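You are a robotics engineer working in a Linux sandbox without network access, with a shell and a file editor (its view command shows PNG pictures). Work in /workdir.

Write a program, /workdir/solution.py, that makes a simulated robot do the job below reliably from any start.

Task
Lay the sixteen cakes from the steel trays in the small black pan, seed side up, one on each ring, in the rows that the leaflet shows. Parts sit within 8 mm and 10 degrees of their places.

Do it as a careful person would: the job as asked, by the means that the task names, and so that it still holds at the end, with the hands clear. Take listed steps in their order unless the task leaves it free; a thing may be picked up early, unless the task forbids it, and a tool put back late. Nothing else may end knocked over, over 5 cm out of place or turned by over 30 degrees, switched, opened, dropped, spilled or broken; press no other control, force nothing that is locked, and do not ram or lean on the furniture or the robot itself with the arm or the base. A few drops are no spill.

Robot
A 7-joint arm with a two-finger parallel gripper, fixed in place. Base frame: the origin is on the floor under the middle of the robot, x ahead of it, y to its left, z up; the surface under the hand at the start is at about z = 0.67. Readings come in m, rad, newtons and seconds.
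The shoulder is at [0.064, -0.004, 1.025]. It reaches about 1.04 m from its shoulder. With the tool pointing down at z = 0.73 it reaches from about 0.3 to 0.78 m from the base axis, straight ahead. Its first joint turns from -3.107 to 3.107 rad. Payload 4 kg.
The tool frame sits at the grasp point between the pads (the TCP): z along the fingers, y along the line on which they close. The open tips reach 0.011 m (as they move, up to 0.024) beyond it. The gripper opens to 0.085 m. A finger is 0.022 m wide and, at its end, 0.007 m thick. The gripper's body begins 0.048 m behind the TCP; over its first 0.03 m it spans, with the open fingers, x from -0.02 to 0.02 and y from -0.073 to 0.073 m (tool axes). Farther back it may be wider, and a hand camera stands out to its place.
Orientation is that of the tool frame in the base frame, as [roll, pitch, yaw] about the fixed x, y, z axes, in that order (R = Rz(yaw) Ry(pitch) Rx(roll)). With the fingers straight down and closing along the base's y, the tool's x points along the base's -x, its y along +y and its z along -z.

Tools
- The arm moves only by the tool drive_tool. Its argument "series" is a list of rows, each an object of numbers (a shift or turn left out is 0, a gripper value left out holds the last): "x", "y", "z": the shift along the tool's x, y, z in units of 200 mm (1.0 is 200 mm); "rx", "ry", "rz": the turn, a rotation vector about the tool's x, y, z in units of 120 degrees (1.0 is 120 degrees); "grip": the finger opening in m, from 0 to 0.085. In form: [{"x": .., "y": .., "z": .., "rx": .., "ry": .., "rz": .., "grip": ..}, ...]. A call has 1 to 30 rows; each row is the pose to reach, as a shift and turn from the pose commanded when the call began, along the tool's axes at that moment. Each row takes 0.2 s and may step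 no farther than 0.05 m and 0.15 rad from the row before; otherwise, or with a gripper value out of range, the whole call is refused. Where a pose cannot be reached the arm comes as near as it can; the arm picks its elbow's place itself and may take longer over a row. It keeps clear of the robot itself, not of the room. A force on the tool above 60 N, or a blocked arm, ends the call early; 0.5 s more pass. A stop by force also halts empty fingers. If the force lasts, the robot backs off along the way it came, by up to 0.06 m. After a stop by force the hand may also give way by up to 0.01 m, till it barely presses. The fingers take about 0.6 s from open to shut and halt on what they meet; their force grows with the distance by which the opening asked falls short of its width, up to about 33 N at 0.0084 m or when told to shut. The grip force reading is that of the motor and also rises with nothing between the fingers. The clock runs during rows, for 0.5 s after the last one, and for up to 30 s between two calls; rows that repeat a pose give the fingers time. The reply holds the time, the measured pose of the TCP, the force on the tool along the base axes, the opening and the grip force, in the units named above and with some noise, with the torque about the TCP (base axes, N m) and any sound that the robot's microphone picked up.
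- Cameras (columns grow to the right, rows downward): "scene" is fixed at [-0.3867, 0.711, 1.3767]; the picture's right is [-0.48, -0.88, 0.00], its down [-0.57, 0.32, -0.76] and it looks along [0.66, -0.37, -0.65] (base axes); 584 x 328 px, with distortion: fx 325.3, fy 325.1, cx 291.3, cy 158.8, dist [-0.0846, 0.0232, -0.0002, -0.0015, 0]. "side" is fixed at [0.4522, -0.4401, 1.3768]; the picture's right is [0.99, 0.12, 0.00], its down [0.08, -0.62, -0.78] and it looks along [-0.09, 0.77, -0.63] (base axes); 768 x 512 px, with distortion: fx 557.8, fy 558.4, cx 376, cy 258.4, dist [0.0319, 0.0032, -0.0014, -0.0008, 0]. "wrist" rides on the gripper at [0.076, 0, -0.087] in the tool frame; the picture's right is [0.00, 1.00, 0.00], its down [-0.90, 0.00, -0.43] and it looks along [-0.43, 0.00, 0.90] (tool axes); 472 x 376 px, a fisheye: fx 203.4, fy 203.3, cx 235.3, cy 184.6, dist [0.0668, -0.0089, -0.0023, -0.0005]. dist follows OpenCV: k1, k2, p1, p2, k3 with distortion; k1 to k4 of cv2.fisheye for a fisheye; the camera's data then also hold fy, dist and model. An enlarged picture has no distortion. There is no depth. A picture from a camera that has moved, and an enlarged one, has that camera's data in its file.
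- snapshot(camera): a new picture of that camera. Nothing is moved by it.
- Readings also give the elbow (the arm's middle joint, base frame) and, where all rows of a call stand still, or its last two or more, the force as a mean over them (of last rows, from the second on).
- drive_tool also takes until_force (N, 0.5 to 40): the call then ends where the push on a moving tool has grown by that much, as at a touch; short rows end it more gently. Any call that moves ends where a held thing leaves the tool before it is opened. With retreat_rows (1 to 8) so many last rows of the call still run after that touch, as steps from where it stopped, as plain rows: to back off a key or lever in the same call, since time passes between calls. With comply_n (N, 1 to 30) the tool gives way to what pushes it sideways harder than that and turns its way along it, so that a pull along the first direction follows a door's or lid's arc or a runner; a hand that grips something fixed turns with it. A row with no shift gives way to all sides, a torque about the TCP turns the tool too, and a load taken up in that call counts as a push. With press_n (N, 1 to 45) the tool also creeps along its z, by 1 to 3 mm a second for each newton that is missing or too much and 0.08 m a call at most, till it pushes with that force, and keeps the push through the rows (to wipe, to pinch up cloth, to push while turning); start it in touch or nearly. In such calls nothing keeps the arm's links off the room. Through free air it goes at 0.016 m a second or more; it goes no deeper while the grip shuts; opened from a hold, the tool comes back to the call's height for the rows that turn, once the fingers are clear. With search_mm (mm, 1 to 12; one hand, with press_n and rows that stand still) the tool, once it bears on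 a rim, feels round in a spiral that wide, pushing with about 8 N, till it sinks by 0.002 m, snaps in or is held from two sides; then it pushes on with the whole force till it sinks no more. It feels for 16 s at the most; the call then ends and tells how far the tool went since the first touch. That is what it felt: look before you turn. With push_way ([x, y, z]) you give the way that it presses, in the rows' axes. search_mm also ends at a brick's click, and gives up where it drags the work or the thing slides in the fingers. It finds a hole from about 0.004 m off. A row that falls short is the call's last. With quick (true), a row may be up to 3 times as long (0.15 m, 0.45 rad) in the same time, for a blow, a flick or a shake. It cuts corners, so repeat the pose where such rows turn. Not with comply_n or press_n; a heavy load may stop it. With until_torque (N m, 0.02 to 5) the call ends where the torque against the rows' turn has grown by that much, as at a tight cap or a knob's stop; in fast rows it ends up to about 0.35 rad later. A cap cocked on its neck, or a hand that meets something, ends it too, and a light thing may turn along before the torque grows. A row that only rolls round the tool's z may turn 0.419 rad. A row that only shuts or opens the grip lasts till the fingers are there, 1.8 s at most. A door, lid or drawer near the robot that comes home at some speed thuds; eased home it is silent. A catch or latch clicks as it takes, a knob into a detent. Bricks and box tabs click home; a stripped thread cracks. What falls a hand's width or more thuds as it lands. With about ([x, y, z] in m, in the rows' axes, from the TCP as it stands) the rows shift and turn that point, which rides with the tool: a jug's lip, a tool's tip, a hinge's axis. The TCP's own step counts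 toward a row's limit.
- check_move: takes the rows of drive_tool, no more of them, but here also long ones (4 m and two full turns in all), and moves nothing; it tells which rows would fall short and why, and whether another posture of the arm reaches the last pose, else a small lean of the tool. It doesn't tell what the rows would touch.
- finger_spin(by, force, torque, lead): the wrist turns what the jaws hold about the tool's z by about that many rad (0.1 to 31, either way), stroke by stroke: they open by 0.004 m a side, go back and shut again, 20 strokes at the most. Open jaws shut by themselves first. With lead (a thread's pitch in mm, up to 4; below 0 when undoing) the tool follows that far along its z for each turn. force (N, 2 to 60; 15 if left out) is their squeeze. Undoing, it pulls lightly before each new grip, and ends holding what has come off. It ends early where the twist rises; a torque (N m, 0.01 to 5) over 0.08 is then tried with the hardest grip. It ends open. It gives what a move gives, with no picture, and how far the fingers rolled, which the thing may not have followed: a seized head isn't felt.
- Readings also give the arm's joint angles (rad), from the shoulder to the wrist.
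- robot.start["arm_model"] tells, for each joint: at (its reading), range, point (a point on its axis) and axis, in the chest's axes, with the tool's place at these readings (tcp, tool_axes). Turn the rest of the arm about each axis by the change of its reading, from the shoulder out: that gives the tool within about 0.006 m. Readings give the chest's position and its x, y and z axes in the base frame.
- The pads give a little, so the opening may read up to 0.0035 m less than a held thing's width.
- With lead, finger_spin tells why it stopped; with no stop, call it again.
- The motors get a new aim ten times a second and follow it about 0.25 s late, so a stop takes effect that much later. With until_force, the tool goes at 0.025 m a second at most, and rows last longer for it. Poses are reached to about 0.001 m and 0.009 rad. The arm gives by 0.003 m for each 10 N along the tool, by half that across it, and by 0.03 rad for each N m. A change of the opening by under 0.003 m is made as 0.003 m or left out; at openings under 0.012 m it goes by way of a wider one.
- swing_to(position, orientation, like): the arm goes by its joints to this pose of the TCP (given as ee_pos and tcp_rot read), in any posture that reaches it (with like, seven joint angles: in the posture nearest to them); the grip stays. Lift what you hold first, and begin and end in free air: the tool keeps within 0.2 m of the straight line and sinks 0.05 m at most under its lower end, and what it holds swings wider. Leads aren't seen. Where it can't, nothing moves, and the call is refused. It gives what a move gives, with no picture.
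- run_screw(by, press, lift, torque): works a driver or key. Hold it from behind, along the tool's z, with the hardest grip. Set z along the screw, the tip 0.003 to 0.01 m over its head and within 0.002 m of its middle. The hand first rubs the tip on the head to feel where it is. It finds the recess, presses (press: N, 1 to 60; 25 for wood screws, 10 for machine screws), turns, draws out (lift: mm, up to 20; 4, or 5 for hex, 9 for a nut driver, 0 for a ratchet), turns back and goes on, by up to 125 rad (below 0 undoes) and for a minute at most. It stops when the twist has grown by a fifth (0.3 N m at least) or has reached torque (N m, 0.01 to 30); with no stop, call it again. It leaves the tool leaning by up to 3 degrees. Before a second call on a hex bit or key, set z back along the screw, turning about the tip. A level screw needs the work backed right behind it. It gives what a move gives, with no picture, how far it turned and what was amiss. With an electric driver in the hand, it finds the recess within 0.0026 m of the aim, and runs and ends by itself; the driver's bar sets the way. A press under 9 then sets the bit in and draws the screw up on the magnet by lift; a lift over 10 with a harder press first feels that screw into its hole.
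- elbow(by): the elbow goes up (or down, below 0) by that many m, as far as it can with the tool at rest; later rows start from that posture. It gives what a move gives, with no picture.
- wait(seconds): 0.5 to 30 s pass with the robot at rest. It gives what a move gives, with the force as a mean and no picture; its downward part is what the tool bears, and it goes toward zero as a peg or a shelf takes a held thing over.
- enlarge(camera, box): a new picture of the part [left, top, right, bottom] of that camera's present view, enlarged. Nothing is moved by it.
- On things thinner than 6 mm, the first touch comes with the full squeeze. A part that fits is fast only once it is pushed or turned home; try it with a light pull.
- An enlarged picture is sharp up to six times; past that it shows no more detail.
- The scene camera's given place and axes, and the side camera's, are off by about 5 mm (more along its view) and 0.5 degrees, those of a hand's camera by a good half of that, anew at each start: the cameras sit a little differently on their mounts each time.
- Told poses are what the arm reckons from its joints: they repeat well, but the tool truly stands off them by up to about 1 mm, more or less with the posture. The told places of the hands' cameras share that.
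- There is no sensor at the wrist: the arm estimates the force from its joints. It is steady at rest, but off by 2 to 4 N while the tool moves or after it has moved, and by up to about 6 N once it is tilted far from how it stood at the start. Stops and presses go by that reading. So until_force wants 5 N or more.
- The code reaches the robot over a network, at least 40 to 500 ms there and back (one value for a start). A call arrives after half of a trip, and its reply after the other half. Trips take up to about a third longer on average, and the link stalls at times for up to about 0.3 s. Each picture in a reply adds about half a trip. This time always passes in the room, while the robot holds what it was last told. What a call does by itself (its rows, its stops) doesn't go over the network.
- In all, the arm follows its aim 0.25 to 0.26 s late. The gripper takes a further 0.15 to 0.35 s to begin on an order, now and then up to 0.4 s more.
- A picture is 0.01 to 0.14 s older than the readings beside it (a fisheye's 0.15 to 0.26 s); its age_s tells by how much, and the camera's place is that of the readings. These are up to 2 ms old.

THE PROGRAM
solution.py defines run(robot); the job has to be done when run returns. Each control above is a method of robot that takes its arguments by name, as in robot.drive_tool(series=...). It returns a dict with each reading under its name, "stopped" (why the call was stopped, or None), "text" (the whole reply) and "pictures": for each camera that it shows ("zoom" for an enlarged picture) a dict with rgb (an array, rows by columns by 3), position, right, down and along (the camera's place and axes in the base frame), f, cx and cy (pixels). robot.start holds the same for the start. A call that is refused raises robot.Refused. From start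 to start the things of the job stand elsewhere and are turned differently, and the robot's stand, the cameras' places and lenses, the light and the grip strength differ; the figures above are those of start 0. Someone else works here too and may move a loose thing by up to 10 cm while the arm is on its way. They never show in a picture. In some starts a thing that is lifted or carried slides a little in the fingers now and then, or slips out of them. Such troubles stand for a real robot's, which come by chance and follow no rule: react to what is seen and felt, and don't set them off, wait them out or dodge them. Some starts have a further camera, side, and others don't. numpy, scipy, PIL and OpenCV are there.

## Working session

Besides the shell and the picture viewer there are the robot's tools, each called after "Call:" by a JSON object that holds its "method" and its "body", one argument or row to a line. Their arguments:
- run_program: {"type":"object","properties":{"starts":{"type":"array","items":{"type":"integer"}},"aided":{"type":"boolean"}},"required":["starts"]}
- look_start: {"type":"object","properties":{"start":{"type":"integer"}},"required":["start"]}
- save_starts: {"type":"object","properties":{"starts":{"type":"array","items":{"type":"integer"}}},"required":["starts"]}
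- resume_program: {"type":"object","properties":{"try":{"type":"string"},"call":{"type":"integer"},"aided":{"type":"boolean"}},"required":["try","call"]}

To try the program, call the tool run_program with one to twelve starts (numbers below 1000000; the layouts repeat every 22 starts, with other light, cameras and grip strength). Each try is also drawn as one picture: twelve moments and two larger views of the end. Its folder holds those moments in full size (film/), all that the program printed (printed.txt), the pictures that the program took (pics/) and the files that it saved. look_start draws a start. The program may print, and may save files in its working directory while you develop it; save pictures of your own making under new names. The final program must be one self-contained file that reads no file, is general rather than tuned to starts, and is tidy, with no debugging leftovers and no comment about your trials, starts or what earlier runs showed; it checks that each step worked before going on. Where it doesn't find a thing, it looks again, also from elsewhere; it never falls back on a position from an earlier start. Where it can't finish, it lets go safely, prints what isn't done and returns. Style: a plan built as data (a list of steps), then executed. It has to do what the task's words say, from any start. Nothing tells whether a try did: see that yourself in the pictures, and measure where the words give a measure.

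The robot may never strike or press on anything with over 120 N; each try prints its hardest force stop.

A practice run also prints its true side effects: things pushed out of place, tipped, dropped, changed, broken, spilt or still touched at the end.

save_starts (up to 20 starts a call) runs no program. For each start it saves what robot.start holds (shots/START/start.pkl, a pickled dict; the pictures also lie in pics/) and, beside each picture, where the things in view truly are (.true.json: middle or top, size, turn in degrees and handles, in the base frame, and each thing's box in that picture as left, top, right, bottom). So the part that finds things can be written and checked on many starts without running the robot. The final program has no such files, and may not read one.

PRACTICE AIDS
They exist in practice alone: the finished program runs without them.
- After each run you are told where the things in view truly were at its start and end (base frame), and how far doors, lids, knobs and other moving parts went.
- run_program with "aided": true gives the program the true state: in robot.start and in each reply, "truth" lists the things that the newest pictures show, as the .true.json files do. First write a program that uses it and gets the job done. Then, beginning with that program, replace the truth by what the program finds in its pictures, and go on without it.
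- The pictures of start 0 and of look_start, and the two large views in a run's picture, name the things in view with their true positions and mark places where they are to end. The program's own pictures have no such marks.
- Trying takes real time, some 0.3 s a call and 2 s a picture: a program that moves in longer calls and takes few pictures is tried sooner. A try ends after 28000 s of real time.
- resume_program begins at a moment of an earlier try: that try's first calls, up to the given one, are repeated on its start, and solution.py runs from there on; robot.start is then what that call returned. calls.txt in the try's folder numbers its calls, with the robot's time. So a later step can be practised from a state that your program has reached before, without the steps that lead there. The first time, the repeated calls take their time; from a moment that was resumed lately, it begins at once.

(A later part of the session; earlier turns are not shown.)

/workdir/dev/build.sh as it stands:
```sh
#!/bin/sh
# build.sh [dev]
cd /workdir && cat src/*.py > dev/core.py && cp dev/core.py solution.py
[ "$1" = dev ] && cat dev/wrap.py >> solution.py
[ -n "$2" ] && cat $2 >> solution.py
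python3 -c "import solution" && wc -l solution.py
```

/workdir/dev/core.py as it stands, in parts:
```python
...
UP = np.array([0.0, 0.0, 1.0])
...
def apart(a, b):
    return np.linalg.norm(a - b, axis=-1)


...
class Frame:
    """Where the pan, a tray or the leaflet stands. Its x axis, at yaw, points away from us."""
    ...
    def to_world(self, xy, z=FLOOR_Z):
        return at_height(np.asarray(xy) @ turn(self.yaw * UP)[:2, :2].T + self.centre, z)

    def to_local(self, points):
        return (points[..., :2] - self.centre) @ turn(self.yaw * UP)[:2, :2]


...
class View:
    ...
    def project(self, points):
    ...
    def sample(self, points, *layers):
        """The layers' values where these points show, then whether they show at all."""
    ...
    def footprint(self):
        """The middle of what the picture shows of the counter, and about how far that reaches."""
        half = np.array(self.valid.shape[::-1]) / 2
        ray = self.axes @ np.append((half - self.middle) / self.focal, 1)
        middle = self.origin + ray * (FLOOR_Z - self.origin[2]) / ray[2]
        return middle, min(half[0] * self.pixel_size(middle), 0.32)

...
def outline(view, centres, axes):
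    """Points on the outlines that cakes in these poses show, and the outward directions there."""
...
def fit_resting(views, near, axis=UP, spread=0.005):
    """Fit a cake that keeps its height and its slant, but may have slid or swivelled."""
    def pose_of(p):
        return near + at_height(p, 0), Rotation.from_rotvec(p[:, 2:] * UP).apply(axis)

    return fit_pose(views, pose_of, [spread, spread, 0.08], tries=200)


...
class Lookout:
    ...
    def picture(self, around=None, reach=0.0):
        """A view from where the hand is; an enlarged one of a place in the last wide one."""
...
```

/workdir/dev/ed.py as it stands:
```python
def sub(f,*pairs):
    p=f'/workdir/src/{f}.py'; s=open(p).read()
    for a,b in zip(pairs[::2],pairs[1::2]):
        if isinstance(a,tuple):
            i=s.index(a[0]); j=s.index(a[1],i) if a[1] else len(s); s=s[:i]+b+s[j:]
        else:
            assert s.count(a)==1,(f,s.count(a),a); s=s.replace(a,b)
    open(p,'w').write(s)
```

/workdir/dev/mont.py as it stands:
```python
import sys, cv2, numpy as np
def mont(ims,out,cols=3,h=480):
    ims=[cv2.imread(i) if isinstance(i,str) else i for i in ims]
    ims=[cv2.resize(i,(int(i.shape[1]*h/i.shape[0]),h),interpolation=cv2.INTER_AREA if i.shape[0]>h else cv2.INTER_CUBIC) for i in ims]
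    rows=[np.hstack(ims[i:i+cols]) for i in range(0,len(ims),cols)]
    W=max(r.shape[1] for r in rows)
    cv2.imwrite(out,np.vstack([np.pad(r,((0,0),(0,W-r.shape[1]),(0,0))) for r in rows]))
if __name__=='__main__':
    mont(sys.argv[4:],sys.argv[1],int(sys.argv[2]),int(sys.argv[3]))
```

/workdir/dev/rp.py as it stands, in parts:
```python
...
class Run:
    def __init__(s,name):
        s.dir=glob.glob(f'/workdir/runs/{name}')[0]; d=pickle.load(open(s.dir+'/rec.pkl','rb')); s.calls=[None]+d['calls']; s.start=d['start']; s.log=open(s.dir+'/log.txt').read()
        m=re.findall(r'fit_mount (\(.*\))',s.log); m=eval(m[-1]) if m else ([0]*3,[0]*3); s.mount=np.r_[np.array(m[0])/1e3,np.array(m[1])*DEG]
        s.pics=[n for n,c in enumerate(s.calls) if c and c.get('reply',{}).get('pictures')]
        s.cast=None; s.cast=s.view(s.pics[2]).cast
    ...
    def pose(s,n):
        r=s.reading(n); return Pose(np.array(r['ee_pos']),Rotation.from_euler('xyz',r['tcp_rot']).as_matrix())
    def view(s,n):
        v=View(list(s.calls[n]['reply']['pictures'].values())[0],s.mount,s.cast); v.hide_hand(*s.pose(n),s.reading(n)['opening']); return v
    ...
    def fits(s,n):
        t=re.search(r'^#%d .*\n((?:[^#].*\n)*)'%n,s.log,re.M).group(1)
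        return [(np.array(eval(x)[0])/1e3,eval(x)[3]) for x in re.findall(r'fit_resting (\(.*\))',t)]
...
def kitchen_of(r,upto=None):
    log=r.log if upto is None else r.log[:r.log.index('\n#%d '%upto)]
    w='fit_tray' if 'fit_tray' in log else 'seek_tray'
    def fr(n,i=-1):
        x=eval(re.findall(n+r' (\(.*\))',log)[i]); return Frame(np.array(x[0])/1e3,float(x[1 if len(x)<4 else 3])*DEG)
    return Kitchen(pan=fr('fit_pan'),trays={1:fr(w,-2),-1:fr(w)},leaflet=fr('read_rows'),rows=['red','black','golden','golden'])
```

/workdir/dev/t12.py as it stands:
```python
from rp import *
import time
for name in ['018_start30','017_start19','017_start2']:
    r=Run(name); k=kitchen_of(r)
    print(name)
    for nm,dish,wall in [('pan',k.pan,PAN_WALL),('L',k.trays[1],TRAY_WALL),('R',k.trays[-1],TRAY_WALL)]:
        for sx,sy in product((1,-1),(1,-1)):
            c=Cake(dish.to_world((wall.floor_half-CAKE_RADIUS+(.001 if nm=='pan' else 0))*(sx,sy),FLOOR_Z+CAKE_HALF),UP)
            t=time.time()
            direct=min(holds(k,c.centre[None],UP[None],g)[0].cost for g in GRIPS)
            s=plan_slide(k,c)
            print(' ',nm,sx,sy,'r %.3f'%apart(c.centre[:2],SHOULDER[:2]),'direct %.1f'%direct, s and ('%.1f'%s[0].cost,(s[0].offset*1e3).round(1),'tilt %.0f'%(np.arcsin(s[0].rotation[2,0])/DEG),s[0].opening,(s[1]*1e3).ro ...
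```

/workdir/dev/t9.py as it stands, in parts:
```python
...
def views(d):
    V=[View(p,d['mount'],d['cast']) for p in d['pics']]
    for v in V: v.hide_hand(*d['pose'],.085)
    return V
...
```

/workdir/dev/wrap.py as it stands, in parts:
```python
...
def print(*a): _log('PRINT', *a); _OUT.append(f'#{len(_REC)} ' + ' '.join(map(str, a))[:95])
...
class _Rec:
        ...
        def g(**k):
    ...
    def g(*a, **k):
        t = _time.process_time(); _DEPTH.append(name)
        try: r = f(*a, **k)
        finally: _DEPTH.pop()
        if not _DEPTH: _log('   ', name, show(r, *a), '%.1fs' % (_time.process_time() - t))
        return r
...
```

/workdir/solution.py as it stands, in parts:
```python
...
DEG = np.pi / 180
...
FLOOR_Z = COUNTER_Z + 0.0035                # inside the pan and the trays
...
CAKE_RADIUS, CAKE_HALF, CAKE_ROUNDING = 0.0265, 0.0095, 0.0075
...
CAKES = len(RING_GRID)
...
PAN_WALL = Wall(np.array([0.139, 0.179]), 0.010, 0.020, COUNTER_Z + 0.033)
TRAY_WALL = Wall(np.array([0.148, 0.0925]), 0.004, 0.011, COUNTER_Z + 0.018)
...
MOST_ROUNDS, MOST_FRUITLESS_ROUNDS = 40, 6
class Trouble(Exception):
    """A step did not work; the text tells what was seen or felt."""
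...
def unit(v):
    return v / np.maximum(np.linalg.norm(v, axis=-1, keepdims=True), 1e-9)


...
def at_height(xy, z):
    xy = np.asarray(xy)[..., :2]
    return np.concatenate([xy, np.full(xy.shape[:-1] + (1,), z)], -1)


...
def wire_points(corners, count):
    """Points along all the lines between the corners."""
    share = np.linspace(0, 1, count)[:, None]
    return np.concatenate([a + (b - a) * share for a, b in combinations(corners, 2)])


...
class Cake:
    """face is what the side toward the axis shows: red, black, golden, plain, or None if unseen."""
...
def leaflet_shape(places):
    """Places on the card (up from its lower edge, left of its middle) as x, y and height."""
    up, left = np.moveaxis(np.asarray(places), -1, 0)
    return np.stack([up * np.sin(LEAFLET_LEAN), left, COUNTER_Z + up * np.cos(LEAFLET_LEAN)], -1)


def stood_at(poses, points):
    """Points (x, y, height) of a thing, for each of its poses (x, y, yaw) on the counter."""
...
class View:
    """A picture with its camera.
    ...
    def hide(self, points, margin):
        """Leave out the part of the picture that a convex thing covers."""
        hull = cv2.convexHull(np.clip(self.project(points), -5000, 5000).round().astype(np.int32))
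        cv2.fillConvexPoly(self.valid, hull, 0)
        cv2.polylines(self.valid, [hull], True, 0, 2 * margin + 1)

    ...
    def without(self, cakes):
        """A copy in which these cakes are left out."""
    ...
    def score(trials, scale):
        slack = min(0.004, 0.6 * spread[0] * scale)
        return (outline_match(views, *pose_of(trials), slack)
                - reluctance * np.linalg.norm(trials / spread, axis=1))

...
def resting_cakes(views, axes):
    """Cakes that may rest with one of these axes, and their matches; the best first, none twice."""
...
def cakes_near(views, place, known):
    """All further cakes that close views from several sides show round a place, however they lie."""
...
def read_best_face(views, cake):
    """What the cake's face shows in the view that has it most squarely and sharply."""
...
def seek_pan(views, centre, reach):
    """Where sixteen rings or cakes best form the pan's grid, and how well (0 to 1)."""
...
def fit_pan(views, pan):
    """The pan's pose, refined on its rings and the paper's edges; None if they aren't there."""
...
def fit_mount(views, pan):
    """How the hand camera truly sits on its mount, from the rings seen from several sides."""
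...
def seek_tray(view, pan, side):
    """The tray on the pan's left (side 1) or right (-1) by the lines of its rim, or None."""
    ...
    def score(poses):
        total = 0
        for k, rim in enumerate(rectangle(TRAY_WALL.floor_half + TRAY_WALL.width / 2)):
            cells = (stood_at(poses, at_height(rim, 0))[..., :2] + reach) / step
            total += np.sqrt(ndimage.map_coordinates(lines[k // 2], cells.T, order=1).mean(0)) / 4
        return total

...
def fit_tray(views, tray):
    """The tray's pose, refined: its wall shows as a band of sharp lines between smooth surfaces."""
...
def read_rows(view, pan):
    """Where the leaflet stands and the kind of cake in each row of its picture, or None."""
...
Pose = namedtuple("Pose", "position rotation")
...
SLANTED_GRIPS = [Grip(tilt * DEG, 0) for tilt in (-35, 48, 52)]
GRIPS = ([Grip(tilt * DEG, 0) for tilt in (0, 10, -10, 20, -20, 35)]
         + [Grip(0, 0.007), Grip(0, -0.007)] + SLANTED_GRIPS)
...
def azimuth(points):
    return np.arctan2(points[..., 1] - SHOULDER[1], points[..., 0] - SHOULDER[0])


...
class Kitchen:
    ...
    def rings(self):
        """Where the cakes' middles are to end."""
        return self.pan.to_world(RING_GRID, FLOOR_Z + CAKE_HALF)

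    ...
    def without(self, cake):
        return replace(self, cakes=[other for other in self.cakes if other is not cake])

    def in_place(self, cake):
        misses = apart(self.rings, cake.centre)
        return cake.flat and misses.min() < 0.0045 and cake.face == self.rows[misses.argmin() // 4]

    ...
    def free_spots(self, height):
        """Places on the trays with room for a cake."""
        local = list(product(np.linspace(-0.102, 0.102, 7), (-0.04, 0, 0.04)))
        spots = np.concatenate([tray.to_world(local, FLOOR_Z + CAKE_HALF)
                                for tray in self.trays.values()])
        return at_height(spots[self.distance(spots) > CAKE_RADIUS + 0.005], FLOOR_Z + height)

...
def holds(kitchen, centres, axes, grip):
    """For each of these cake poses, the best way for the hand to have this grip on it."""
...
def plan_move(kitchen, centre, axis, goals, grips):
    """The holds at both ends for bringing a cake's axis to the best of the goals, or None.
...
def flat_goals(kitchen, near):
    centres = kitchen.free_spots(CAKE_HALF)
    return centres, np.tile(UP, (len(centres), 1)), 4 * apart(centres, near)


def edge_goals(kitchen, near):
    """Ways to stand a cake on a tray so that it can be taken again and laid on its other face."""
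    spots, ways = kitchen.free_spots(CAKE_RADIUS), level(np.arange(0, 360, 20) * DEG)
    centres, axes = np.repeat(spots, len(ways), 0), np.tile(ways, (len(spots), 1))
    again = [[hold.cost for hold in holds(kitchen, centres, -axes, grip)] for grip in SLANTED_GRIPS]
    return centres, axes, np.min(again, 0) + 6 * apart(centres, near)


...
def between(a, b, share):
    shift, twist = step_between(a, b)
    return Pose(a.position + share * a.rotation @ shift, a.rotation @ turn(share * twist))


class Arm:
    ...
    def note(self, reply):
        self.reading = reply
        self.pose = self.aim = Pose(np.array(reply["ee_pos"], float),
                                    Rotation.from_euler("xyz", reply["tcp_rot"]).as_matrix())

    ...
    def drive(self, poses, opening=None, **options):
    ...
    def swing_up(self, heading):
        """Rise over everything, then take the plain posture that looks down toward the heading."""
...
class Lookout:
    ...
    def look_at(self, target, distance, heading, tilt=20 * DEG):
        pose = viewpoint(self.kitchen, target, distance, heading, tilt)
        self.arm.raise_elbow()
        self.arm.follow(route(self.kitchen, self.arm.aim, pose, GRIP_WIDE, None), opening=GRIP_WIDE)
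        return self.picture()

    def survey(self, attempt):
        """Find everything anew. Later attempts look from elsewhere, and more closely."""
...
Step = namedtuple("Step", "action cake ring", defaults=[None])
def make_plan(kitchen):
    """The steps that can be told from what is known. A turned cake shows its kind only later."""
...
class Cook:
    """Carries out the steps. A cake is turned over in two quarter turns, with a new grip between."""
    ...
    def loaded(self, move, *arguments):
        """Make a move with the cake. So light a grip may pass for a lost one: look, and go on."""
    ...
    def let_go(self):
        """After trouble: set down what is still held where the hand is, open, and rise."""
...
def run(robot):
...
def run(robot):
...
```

View /workdir/v/a.png

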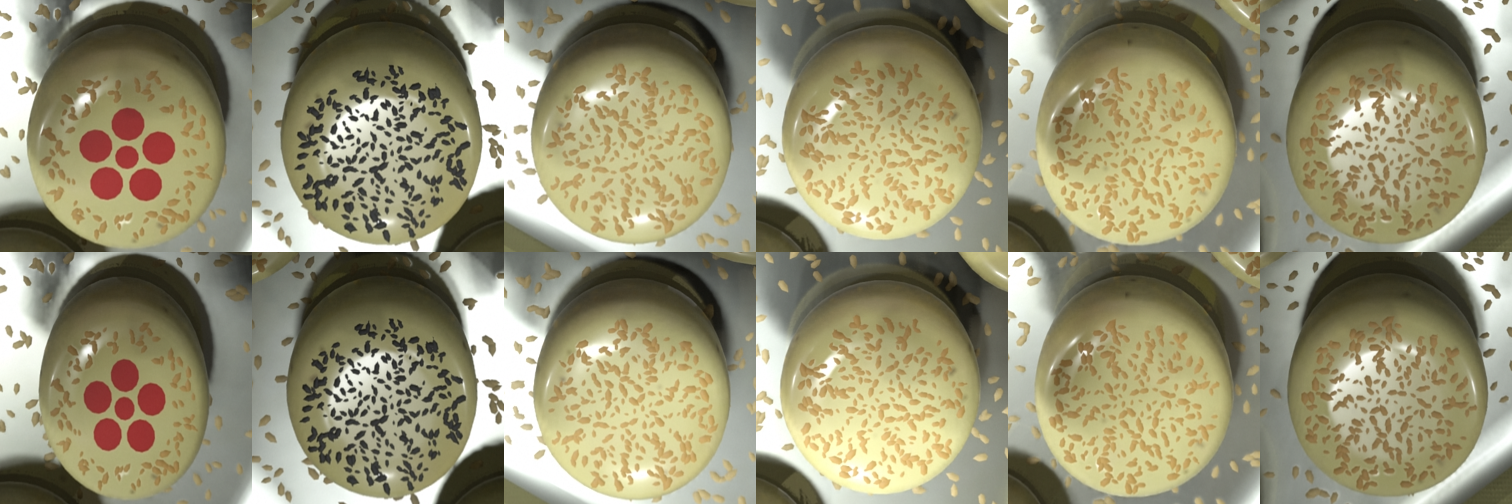

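```bash
cd /workdir/dev && cat > oval.py <<'E'
from rp import *
import os
def oval(v,c):
    c=fit_resting([v],c,UP,.003)[0]; p,o=(x[0] for x in outline(v,c[None],UP[None])); t=np.arange(-.005,.0035,.0001)
    y,seen=v.sample(p[:,None]+o[:,None]*t[:,None],v.yellow); g=ndimage.gaussian_filter1d(np.minimum(y,.3),4,axis=1,order=1); e=t[g.argmin(1)]
    a=np.arctan2(*(p-c)[:,1::-1].T)-YAW; A=np.c_[a*0+1,np.cos(a),np.sin(a),np.cos(2*a),np.sin(2*a)]; ok=seen.all(1)
    return least_squares(lambda x:(A@x-e*1e3)[ok],np.zeros(5),loss='cauchy',f_scale=.3).x[3:]*4
O=[];N=[]
for d in sorted(glob.glob('/workdir/runs/'+sys.argv[1])):
    r=Run(os.path.basename(d)); k=kitchen_of(r); YAW=k.pan.yaw
    z=[n for n in r.pics if r.calls[n]['name']=='enlarge']; q=[n for n in z if all(m in z for m in range(n-3,n))][-1]
    V=[r.view(n) for n in range(q-3,q+1)]
    O.append([oval(min(V,key=lambda v:apart(v.footprint()[0],c)),c) for c in k.rings]); N.append(d[-3:])
O=np.array(O); O=np.linalg.norm(O-np.median(O,0),axis=-1)
print('long minus short diameter, mm: median %.2f'%np.median(O),dict(zip(N,O.max(1).round(1).tolist())))
E
python3 oval.py '020*'
```

```text
long minus short diameter, mm: median 0.84 {'100': 2.9, '101': 3.8, '102': 2.9, '103': 3.1, '104': 2.4, '105': 2.9, '106': 2.9, '107': 2.5, '108': 2.4, '109': 2.9, '110': 3.5}
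```

```bash
cd /workdir/dev && python3 - <<'E'
s=open('oval.py').read()
s=s.replace("    return least_squares","""    loc=np.stack(np.meshgrid(*[np.arange(.034,-.034,-.00027)]*2,indexing='ij'),-1); f=Frame(c[:2],YAW)
    im=cv2.remap(v.picture['rgb'][...,::-1].copy(),v.project(f.to_world(loc,.683)).astype(np.float32),None,cv2.INTER_CUBIC)
    for P,col in ((p,(255,0,255)),(p+o*e[:,None],(0,255,0))):
        P=v.origin+(P-v.origin)*((.683-v.origin[2])/(P[:,2:]-v.origin[2]))
        for x,y_ in (.034-f.to_local(P))/.00027: cv2.circle(im,(int(round(y_)),int(round(x))),1,col,-1)
    IM.append(im)
    return least_squares""").replace("O=[];N=[]","O=[];N=[];IM=[]")
s+="""w=np.argsort(-O.ravel())[:12]; print([(N[i//16],i%16) for i in w.tolist()])
cv2.imwrite('/workdir/v/a.png',np.vstack([np.hstack([IM[i] for i in w[j:j+6]]) for j in (0,6)]))
"""
open('oval.py','w').write(s)
E
python3 oval.py '020*'
```

```text
long minus short diameter, mm: median 0.84 {'100': 2.9, '101': 3.8, '102': 2.9, '103': 3.1, '104': 2.4, '105': 2.9, '106': 2.9, '107': 2.5, '108': 2.4, '109': 2.9, '110': 3.5}
[('101', 8), ('110', 6), ('103', 9), ('106', 9), ('100', 14), ('102', 0), ('109', 8), ('100', 9), ('105', 10), ('107', 8), ('103', 10), ('109', 11)]
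```

View /workdir/v/a.png

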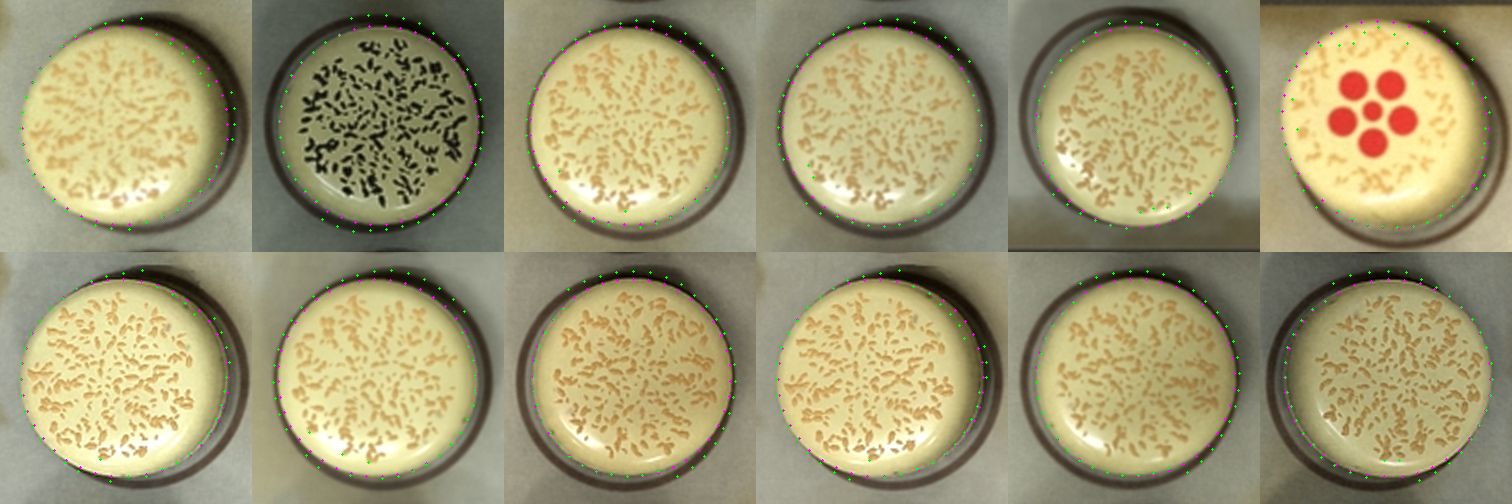

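```bash
cd /workdir/dev && python3 - <<'E'
from ed import sub
sub('g_look','''        likely = replace(kitchen, cakes=[cake for cake, match in fits.items() if match > 0.35])
''','''        likely = replace(kitchen, cakes=[cake for cake in fits if fits[cake] > 0.35][:CAKES])
''','''CAKE_RADIUS + 0.002][:CAKES]''','''CAKE_RADIUS + 0.002]''',
'''self.arm.robot.snapshot(camera="wrist")["pictures"]''','''self.arm.ask("snapshot", camera="wrist")["pictures"]''',
'''self.arm.robot.enlarge(camera="wrist", box=box)''','''self.arm.ask("enlarge", camera="wrist", box=box)''')
sub('f_arm',('    def command(self','        stop = self'),'''    def ask(self, control, **arguments):
        try:
            return getattr(self.robot, control)(**arguments)
        except self.robot.Refused as refusal:
            raise Trouble(f"{control} was refused: {refusal}") from refusal

    def command(self, control, **arguments):
        self.note(self.ask(control, **arguments))
''','self.command(self.robot.drive_tool,','self.command("drive_tool",','self.command(self.robot.elbow,','self.command("elbow",','self.command(self.robot.swing_to,','self.command("swing_to",')
sub('e_plan','''    def in_pan(self''','''    def unfilled_rings(self):
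        filled = {apart(self.rings, cake.centre).argmin() for cake in filter(self.in_place, self.cakes)}
        return [ring for ring in range(CAKES) if ring not in filled]

    def in_pan(self''')
sub('h_job','''    def execute(self''','''    def withdraw(self):
        self.let_go()
        with suppress(Trouble):
            self.arm.swing_up(azimuth(self.arm.pose.position))

    def execute(self''',('def run(robot):',None),'''def run(robot):
    cook = Cook(robot)
    unfilled, fruitless = range(CAKES), 0
    for _ in range(MOST_ROUNDS):
        try:
            cook.lookout.survey(attempt=fruitless)
            unfilled, plan = cook.kitchen.unfilled_rings(), make_plan(cook.kitchen)
        except Trouble as trouble:
            print(f"looking round failed: {trouble}")
            plan = []
        if not unfilled:
            print("Done: all sixteen cakes lie on their rings, seed side up.")
            break
        fruitless = 0 if cook.execute(plan) else fruitless + 1
        if fruitless > MOST_FRUITLESS_ROUNDS:
            break
    cook.withdraw()
    for ring in unfilled:
        print(f"Not done: ring {ring % 4 + 1} from the left in row {ring // 4 + 1} from the back "
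              "hasn't been seen with its cake on it.")
''')
E
./build.sh; cat > t17.py <<'E'
"""fuzz: fake robot that follows rows ideally and returns wrong / blank pictures"""
from rp import *
import traceback, warnings
warnings.simplefilter('error')
r=Run('020_start102'); k=kitchen_of(r)
def tr(name,f):
    try: print(name,'->',str(f())[:70].replace('\n',' '))
    except (Trouble,NoWay) as t: print(name,'Trouble',t)
    except Exception: print(name,'CRASH',traceback.format_exc().splitlines()[-3:])
rnd=np.random.default_rng(0)
for kind in ('black','white','noise','yellow'):
    def V(n):
        p=dict(list(r.calls[n]['reply']['pictures'].values())[0]); s=p['rgb'].shape
        p['rgb']={'black':np.zeros(s),'white':np.full(s,255),'noise':rnd.integers(0,255,s),'yellow':np.ones(s)*(220,200,110)}[kind].astype(np.uint8); return View(p,r.mount,r.cast)
    W=[V(n) for n in r.pics[:12]]; c=k.rings[5]
    for name,f in dict(seek=lambda:seek_pan(W[:1],W[0].origin,.5)[1],rows=lambda:read_rows(W[1],k.pan),mount=lambda:fit_mount(W[2:7],k.pan),pan=lambda:fit_pan(W[7:8],k.pan),tray=lambda:seek_tray(W[7],k.pan,1),ft=lambda:fit_tray(W[8:10],k.trays[1]) and 1,rest=lambda:len(resting_cakes(W[7:9],[UP])),near=lambda:cakes_near(W[8:10],c,[]),fr=lambda:fit_resting(W[7:8],c)[2].round(2),face=lambda:read_best_face(W[7:],Cake(c,UP))).items():
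        if kind=='black' or name in('pan','mount','near','rest','rows'): tr(kind+' '+name,f)
k.cakes=[Cake(s,UP) for s in k.free_spots(CAKE_HALF)]
tr('edge',lambda:plan_move(k,k.rings[0],UP,edge_goals(k,k.rings[0]),SLANTED_GRIPS)); tr('flat',lambda:plan_move(k,k.rings[0],UP,flat_goals(k,k.rings[0]),GRIPS))
k.cakes=[]; tr('plan',lambda:(make_plan(k),k.unfilled_rings()))
E
python3 t17.py; python3 -m pyflakes ../solution.py; awk 'length>100' ../solution.py | wc -l; awk 'length>104' ../solution.py
```

```text
1551 solution.py
black seek -> 5.298728e-08
black rows -> None
black mount -> None
black pan -> None
black tray -> None
black ft -> 1
black rest -> 0
black near -> []
black fr -> 0.03
black face -> plain
white rows -> None
white mount -> None
white pan -> None
white rest -> 0
white near -> []
noise rows -> None
noise mount -> None
noise pan -> None
noise rest -> 0
noise near -> []
yellow rows -> None
yellow mount -> None
yellow pan -> None
yellow rest -> 0
yellow near -> []
edge -> None
flat -> None
plan -> ([], [0, 1, 2, 3, 4, 5, 6, 7, 8, 9, 10, 11, 12, 13, 14, 15])
14
                self.loaded(self.arm.lower, Pose(at_height(position, FLOOR_Z + 0.001 - lowest), rotation))Exception ignored in: <_io.FileIO name='/workdir/runs/020_start102/rec.pkl' mode='rb' closefd=True>
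Traceback (most recent call last):
  File "/workdir/dev/rp.py", line 9, in __init__
    s.dir=glob.glob(f'/workdir/runs/{name}')[0]; d=pickle.load(open(s.dir+'/rec.pkl','rb')); s.calls=[None]+d['calls']; s.start=d['start']; s.log=open(s.dir+'/log.txt').read()
ResourceWarning: unclosed file <_io.BufferedReader name='/workdir/runs/020_start102/rec.pkl'>
Exception ignored in: <_io.FileIO name='/workdir/runs/020_start102/log.txt' mode='rb' closefd=True>
Traceback (most recent call last):
  File "/workdir/dev/rp.py", line 9, in __init__
    s.dir=glob.glob(f'/workdir/runs/{name}')[0]; d=pickle.load(open(s.dir+'/rec.pkl','rb')); s.calls=[None]+d['calls']; s.start=d['start']; s.log=open(s.dir+'/log.txt').read()
ResourceWarning: unclosed file <_io.TextIOWrapper name='/workdir/runs/020_start102/log.txt' mode='r' encoding='UTF-8'>
python3.13: No module named pyflakes
```

```bash
cd /workdir && awk 'length>100{print FILENAME":"FNR": "$0}' src/*.py; python3 - <<'E'
import ast,re,collections
s=open('/workdir/solution.py').read(); t=ast.parse(s)
loads=collections.Counter([n.id for n in ast.walk(t) if isinstance(n,ast.Name) and isinstance(n.ctx,ast.Load)]+[n.attr for n in ast.walk(t) if isinstance(n,ast.Attribute) and isinstance(n.ctx,ast.Load)])
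defs=[n.name for n in ast.walk(t) if isinstance(n,(ast.FunctionDef,ast.ClassDef))]+[n.id for n in ast.walk(t) if isinstance(n,ast.Name) and isinstance(n.ctx,ast.Store)]+[n.attr for n in ast.walk(t) if isinstance(n,ast.Attribute) and isinstance(n.ctx,ast.Store)]+[a.asname or a.name for n in ast.walk(t) if isinstance(n,(ast.Import,ast.ImportFrom)) for a in n.names]
print('unused',{d for d in defs if not loads[d]})
for f in ast.walk(t):
    if isinstance(f,ast.FunctionDef):
        L={n.id for n in ast.walk(f) if isinstance(n,ast.Name) and isinstance(n.ctx,ast.Load)}
        S={n.id for n in ast.walk(f) if isinstance(n,ast.Name) and isinstance(n.ctx,ast.Store)}|{a.arg for a in f.args.args}
        if S-L-{'_'}: print(f.name,S-L)
print([f.name for f in t.body if isinstance(f,ast.FunctionDef) and not ast.get_docstring(f)])
E
```

```text
src/b_view.py:29:         self.yellow = (self.yellow - self.cast) * np.clip((0.5 - self.red) / 0.2, 0, 1)  # not orange
src/c_cake.py:134:     """All further cakes that close views from several sides show round a place, however they lie."""
src/c_cake.py:188:     shade, tint = ((layer - cv2.GaussianBlur(layer, (0, 0), 7))[middle] for layer in (light, yellow))
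src/d_dish.py:24:     """Points on the printed lines, sought this far from where the pan puts them, and their rings."""
src/d_dish.py:121:         ndimage.gaussian_filter(light, np.roll((0.5, 1.5), axis), np.roll((1, 0), axis))) / 0.06), 1.5)
src/e_plan.py:88:         filled = {apart(self.rings, cake.centre).argmin() for cake in filter(self.in_place, self.cakes)}
src/e_plan.py:116:         """How far the points reach into the low space beside the dishes, where other things stand."""
src/e_plan.py:118:                 for dish, wall in [(self.pan, PAN_WALL), *product(self.trays.values(), [TRAY_WALL])]]
src/f_arm.py:93:                 self.drive([Pose(pose.position + 0.00015 * k * UP, pose.rotation) for k in range(12)])
src/g_look.py:71:         views = [self.look_at(pan.to_world((0, aside)), distance, pan.yaw + swivel * DEG, tilt * DEG)
src/g_look.py:152:                 facing = max((unit(view.origin - cake.centre) @ cake.axis for view in views), key=abs)
src/h_job.py:19:                 if other in places and other not in loose and apart(other.centre, cake.centre) < 0.07:
src/h_job.py:40:     """Carries out the steps. A cake is turned over in two quarter turns, with a new grip between."""
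src/h_job.py:196:                 self.loaded(self.arm.lower, Pose(at_height(position, FLOOR_Z + 0.001 - lowest), rotation))
unused {'run', 'lay_on_ring', '_', 'set_down_flat', 'stand_on_edge', '__init__'}
['unit', 'dot', 'apart', 'angle_between', 'wrap', 'turn', 'at_height', 'disc', 'azimuth', 'ring_goals', 'flat_goals', 'between', 'run']
```

```bash
cd /workdir/dev && python3 - <<'E'
from ed import sub
sub('b_view','''        self.yellow = (self.yellow - self.cast) * np.clip((0.5 - self.red) / 0.2, 0, 1)  # not orange
''','''        not_orange = np.clip((0.5 - self.red) / 0.2, 0, 1)
        self.yellow = (self.yellow - self.cast) * not_orange
''')
sub('c_cake','All further cakes that close views from several sides show round a place, however they lie.','All further cakes that views from several sides show round a place, however they lie.',
'''    shade, tint = ((layer - cv2.GaussianBlur(layer, (0, 0), 7))[middle] for layer in (light, yellow))
''','''    shade, tint = ((layer - cv2.GaussianBlur(layer, (0, 0), 7))[middle]
                   for layer in (light, yellow))
''')
sub('d_dish','Points on the printed lines, sought this far from where the pan puts them, and their rings.','Points on the printed lines, sought within reach of their places, and their rings.',
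('    lines = [ndimage.gaussian_filter(seen','\n    def score(poses):\n        total'),'''    slopes = (ndimage.gaussian_filter(light, (0.5, 1.5), order=(1, 0)),
              ndimage.gaussian_filter(light, (1.5, 0.5), order=(0, 1)))
    lines = [ndimage.gaussian_filter(seen * np.tanh(np.abs(slope) / 0.06), 1.5) for slope in slopes]
''')
sub('e_plan',('        filled = {','        return [ring for'),'''        filled = [apart(self.rings, cake.centre).argmin()
                  for cake in self.cakes if self.in_place(cake)]
''','''    @property
    def ceiling''','''    @property
    def dishes(self):
        return [(self.pan, PAN_WALL)] + [(tray, TRAY_WALL) for tray in self.trays.values()]

    @property
    def ceiling''',
('        for dish, wall in [(self.pan, PAN_WALL), *product(self.trays.values(), [TRAY_WALL])]:','            inner = wall'),'''        for dish, wall in self.dishes:
            past = np.abs(dish.to_local(points)) - wall.floor_half + DISH_CORNER
            out = (np.linalg.norm(np.maximum(past, 0), axis=-1) + np.minimum(past.max(-1), 0)
                   - DISH_CORNER)
''','How far the points reach into the low space beside the dishes, where other things stand.','How far the points reach into the low space beside the dishes, where things may stand.',
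'''                for dish, wall in [(self.pan, PAN_WALL), *product(self.trays.values(), [TRAY_WALL])]]''','''                for dish, wall in self.dishes]''')
sub('a_head','''LEAFLET_HALF_WIDTH, LEAFLET_LENGTH, LEAFLET_LEAN =''','''DISH_CORNER = 0.012
LEAFLET_HALF_WIDTH, LEAFLET_LENGTH, LEAFLET_LEAN =''')
sub('f_arm','''        for _ in range(12):
''','''        first_lift = [Pose(pose.position + 0.00015 * k * UP, pose.rotation) for k in range(12)]
        for _ in range(12):
''','''self.drive([Pose(pose.position + 0.00015 * k * UP, pose.rotation) for k in range(12)])''','self.drive(first_lift)')
sub('g_look',('        views = [self.look_at(pan.to_world((0, aside))','        pan = seek_pan(views[:1]'),'''        views = [self.look_at(pan.to_world((0, 0)), distance, pan.yaw + swivel * DEG, tilt * DEG)
                 for distance, swivel, tilt in
                 ((0.33, 0, 20), (0.26, 75, 0), (0.2, 0, 0), (0.26, -75, 0), (0.24, -60, 35))]
''',('                facing = max(','            cake.face = read_best_face(views, cake)\n        return others'),'''                facings = [unit(view.origin - cake.centre) @ cake.axis for view in views]
                cake.axis = cake.axis * np.sign(max(facings, key=abs))
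''',('        kitchen = self.kitchen\n        card =','        for cake in likely.cakes:\n'),'''        self.hide_leaflet(views)
        fits = resting_cakes(views, [UP])
        likely = replace(self.kitchen, cakes=[cake for cake in fits if fits[cake] > 0.35][:CAKES])
''',('        for cake, old in product(cakes','    def examine'),'''        self.recall_faces(cakes)
        self.kitchen.cakes = cakes

    def hide_leaflet(self, views):
        """Its printed cakes are not to be taken for real ones."""
        leaflet = self.kitchen.leaflet
        corners = leaflet_shape(list(product((0, LEAFLET_LENGTH),
                                             (-LEAFLET_HALF_WIDTH, LEAFLET_HALF_WIDTH))))
        corners = stood_at([np.append(leaflet.centre, leaflet.yaw)], corners)[0]
        for view in views:
            view.hide(wire_points(corners, 6), 2)

    def recall_faces(self, cakes):
        """A cake whose face can't be read now keeps the one it had, if it still lies as it did."""
        for cake, old in product(cakes, self.kitchen.cakes):
            if (cake.face is None and apart(cake.centre, old.centre) < 0.02
                    and abs(cake.axis @ old.axis) > 0.9):
                cake.axis, cake.face = cake.axis * np.sign(cake.axis @ old.axis), old.face

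''')
sub('h_job','''def make_plan(kitchen):''','''def hemming_in(kitchen, cake):
    """The laid cakes that have to make way before the fingers can get at this one."""
    others = kitchen.without(cake)
    if any(np.isfinite(holds(others, cake.centre[None], cake.axis[None], grip)[0].cost)
           for grip in GRIPS):
        return []
    return [other for other in others.cakes
            if kitchen.in_place(other) and apart(other.centre, cake.centre) < 0.07]


def make_plan(kitchen):''',('        if not any(np.isfinite(holds(kitchen.without','        del places[cake]'),'''        for other in hemming_in(kitchen, cake):
            if other in places:
                laying.append(Step("set_down_flat", other))
                del places[other]
''','Carries out the steps. A cake is turned over in two quarter turns, with a new grip between.','Carries out the steps. A cake is turned over by way of its edge, where it is taken anew.',
'''            with suppress(Trouble):
                self.loaded(self.arm.lower, Pose(at_height(position, FLOOR_Z + 0.001 - lowest), rotation))
''','''            down = Pose(at_height(position, FLOOR_Z + 0.001 - lowest), rotation)
            with suppress(Trouble):
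                self.loaded(self.arm.lower, down)
''')
E
./build.sh; awk 'length>100' ../solution.py; sed -i "s/warnings.simplefilter('error')//" t17.py; python3 t17.py | grep -c -v CRASH; python3 t12.py | head -5; ./build.sh dev
```

```text
1576 solution.py
28
018_start30
  pan 1 1 r 0.639 direct inf ('3.4', array([-22.6,   0. ,  16.1]), 'tilt 20', 0.066, array([ -0., -25.,   0.])) 0.7s
  pan 1 -1 r 0.674 direct inf ('4.2', array([19. ,  0. , 13.9]), 'tilt 0', 0.066, array([-25.,   0.,   0.])) 0.6s
  pan -1 1 r 0.415 direct inf ('5.0', array([-19. ,   0. ,  13.9]), 'tilt 0', 0.066, array([25.,  0.,  0.])) 0.7s
  pan -1 -1 r 0.467 direct inf ('2.9', array([-22.6,   0. ,  16.1]), 'tilt 20', 0.066, array([ 0., 25.,  0.])) 0.7s
1632 solution.py
```

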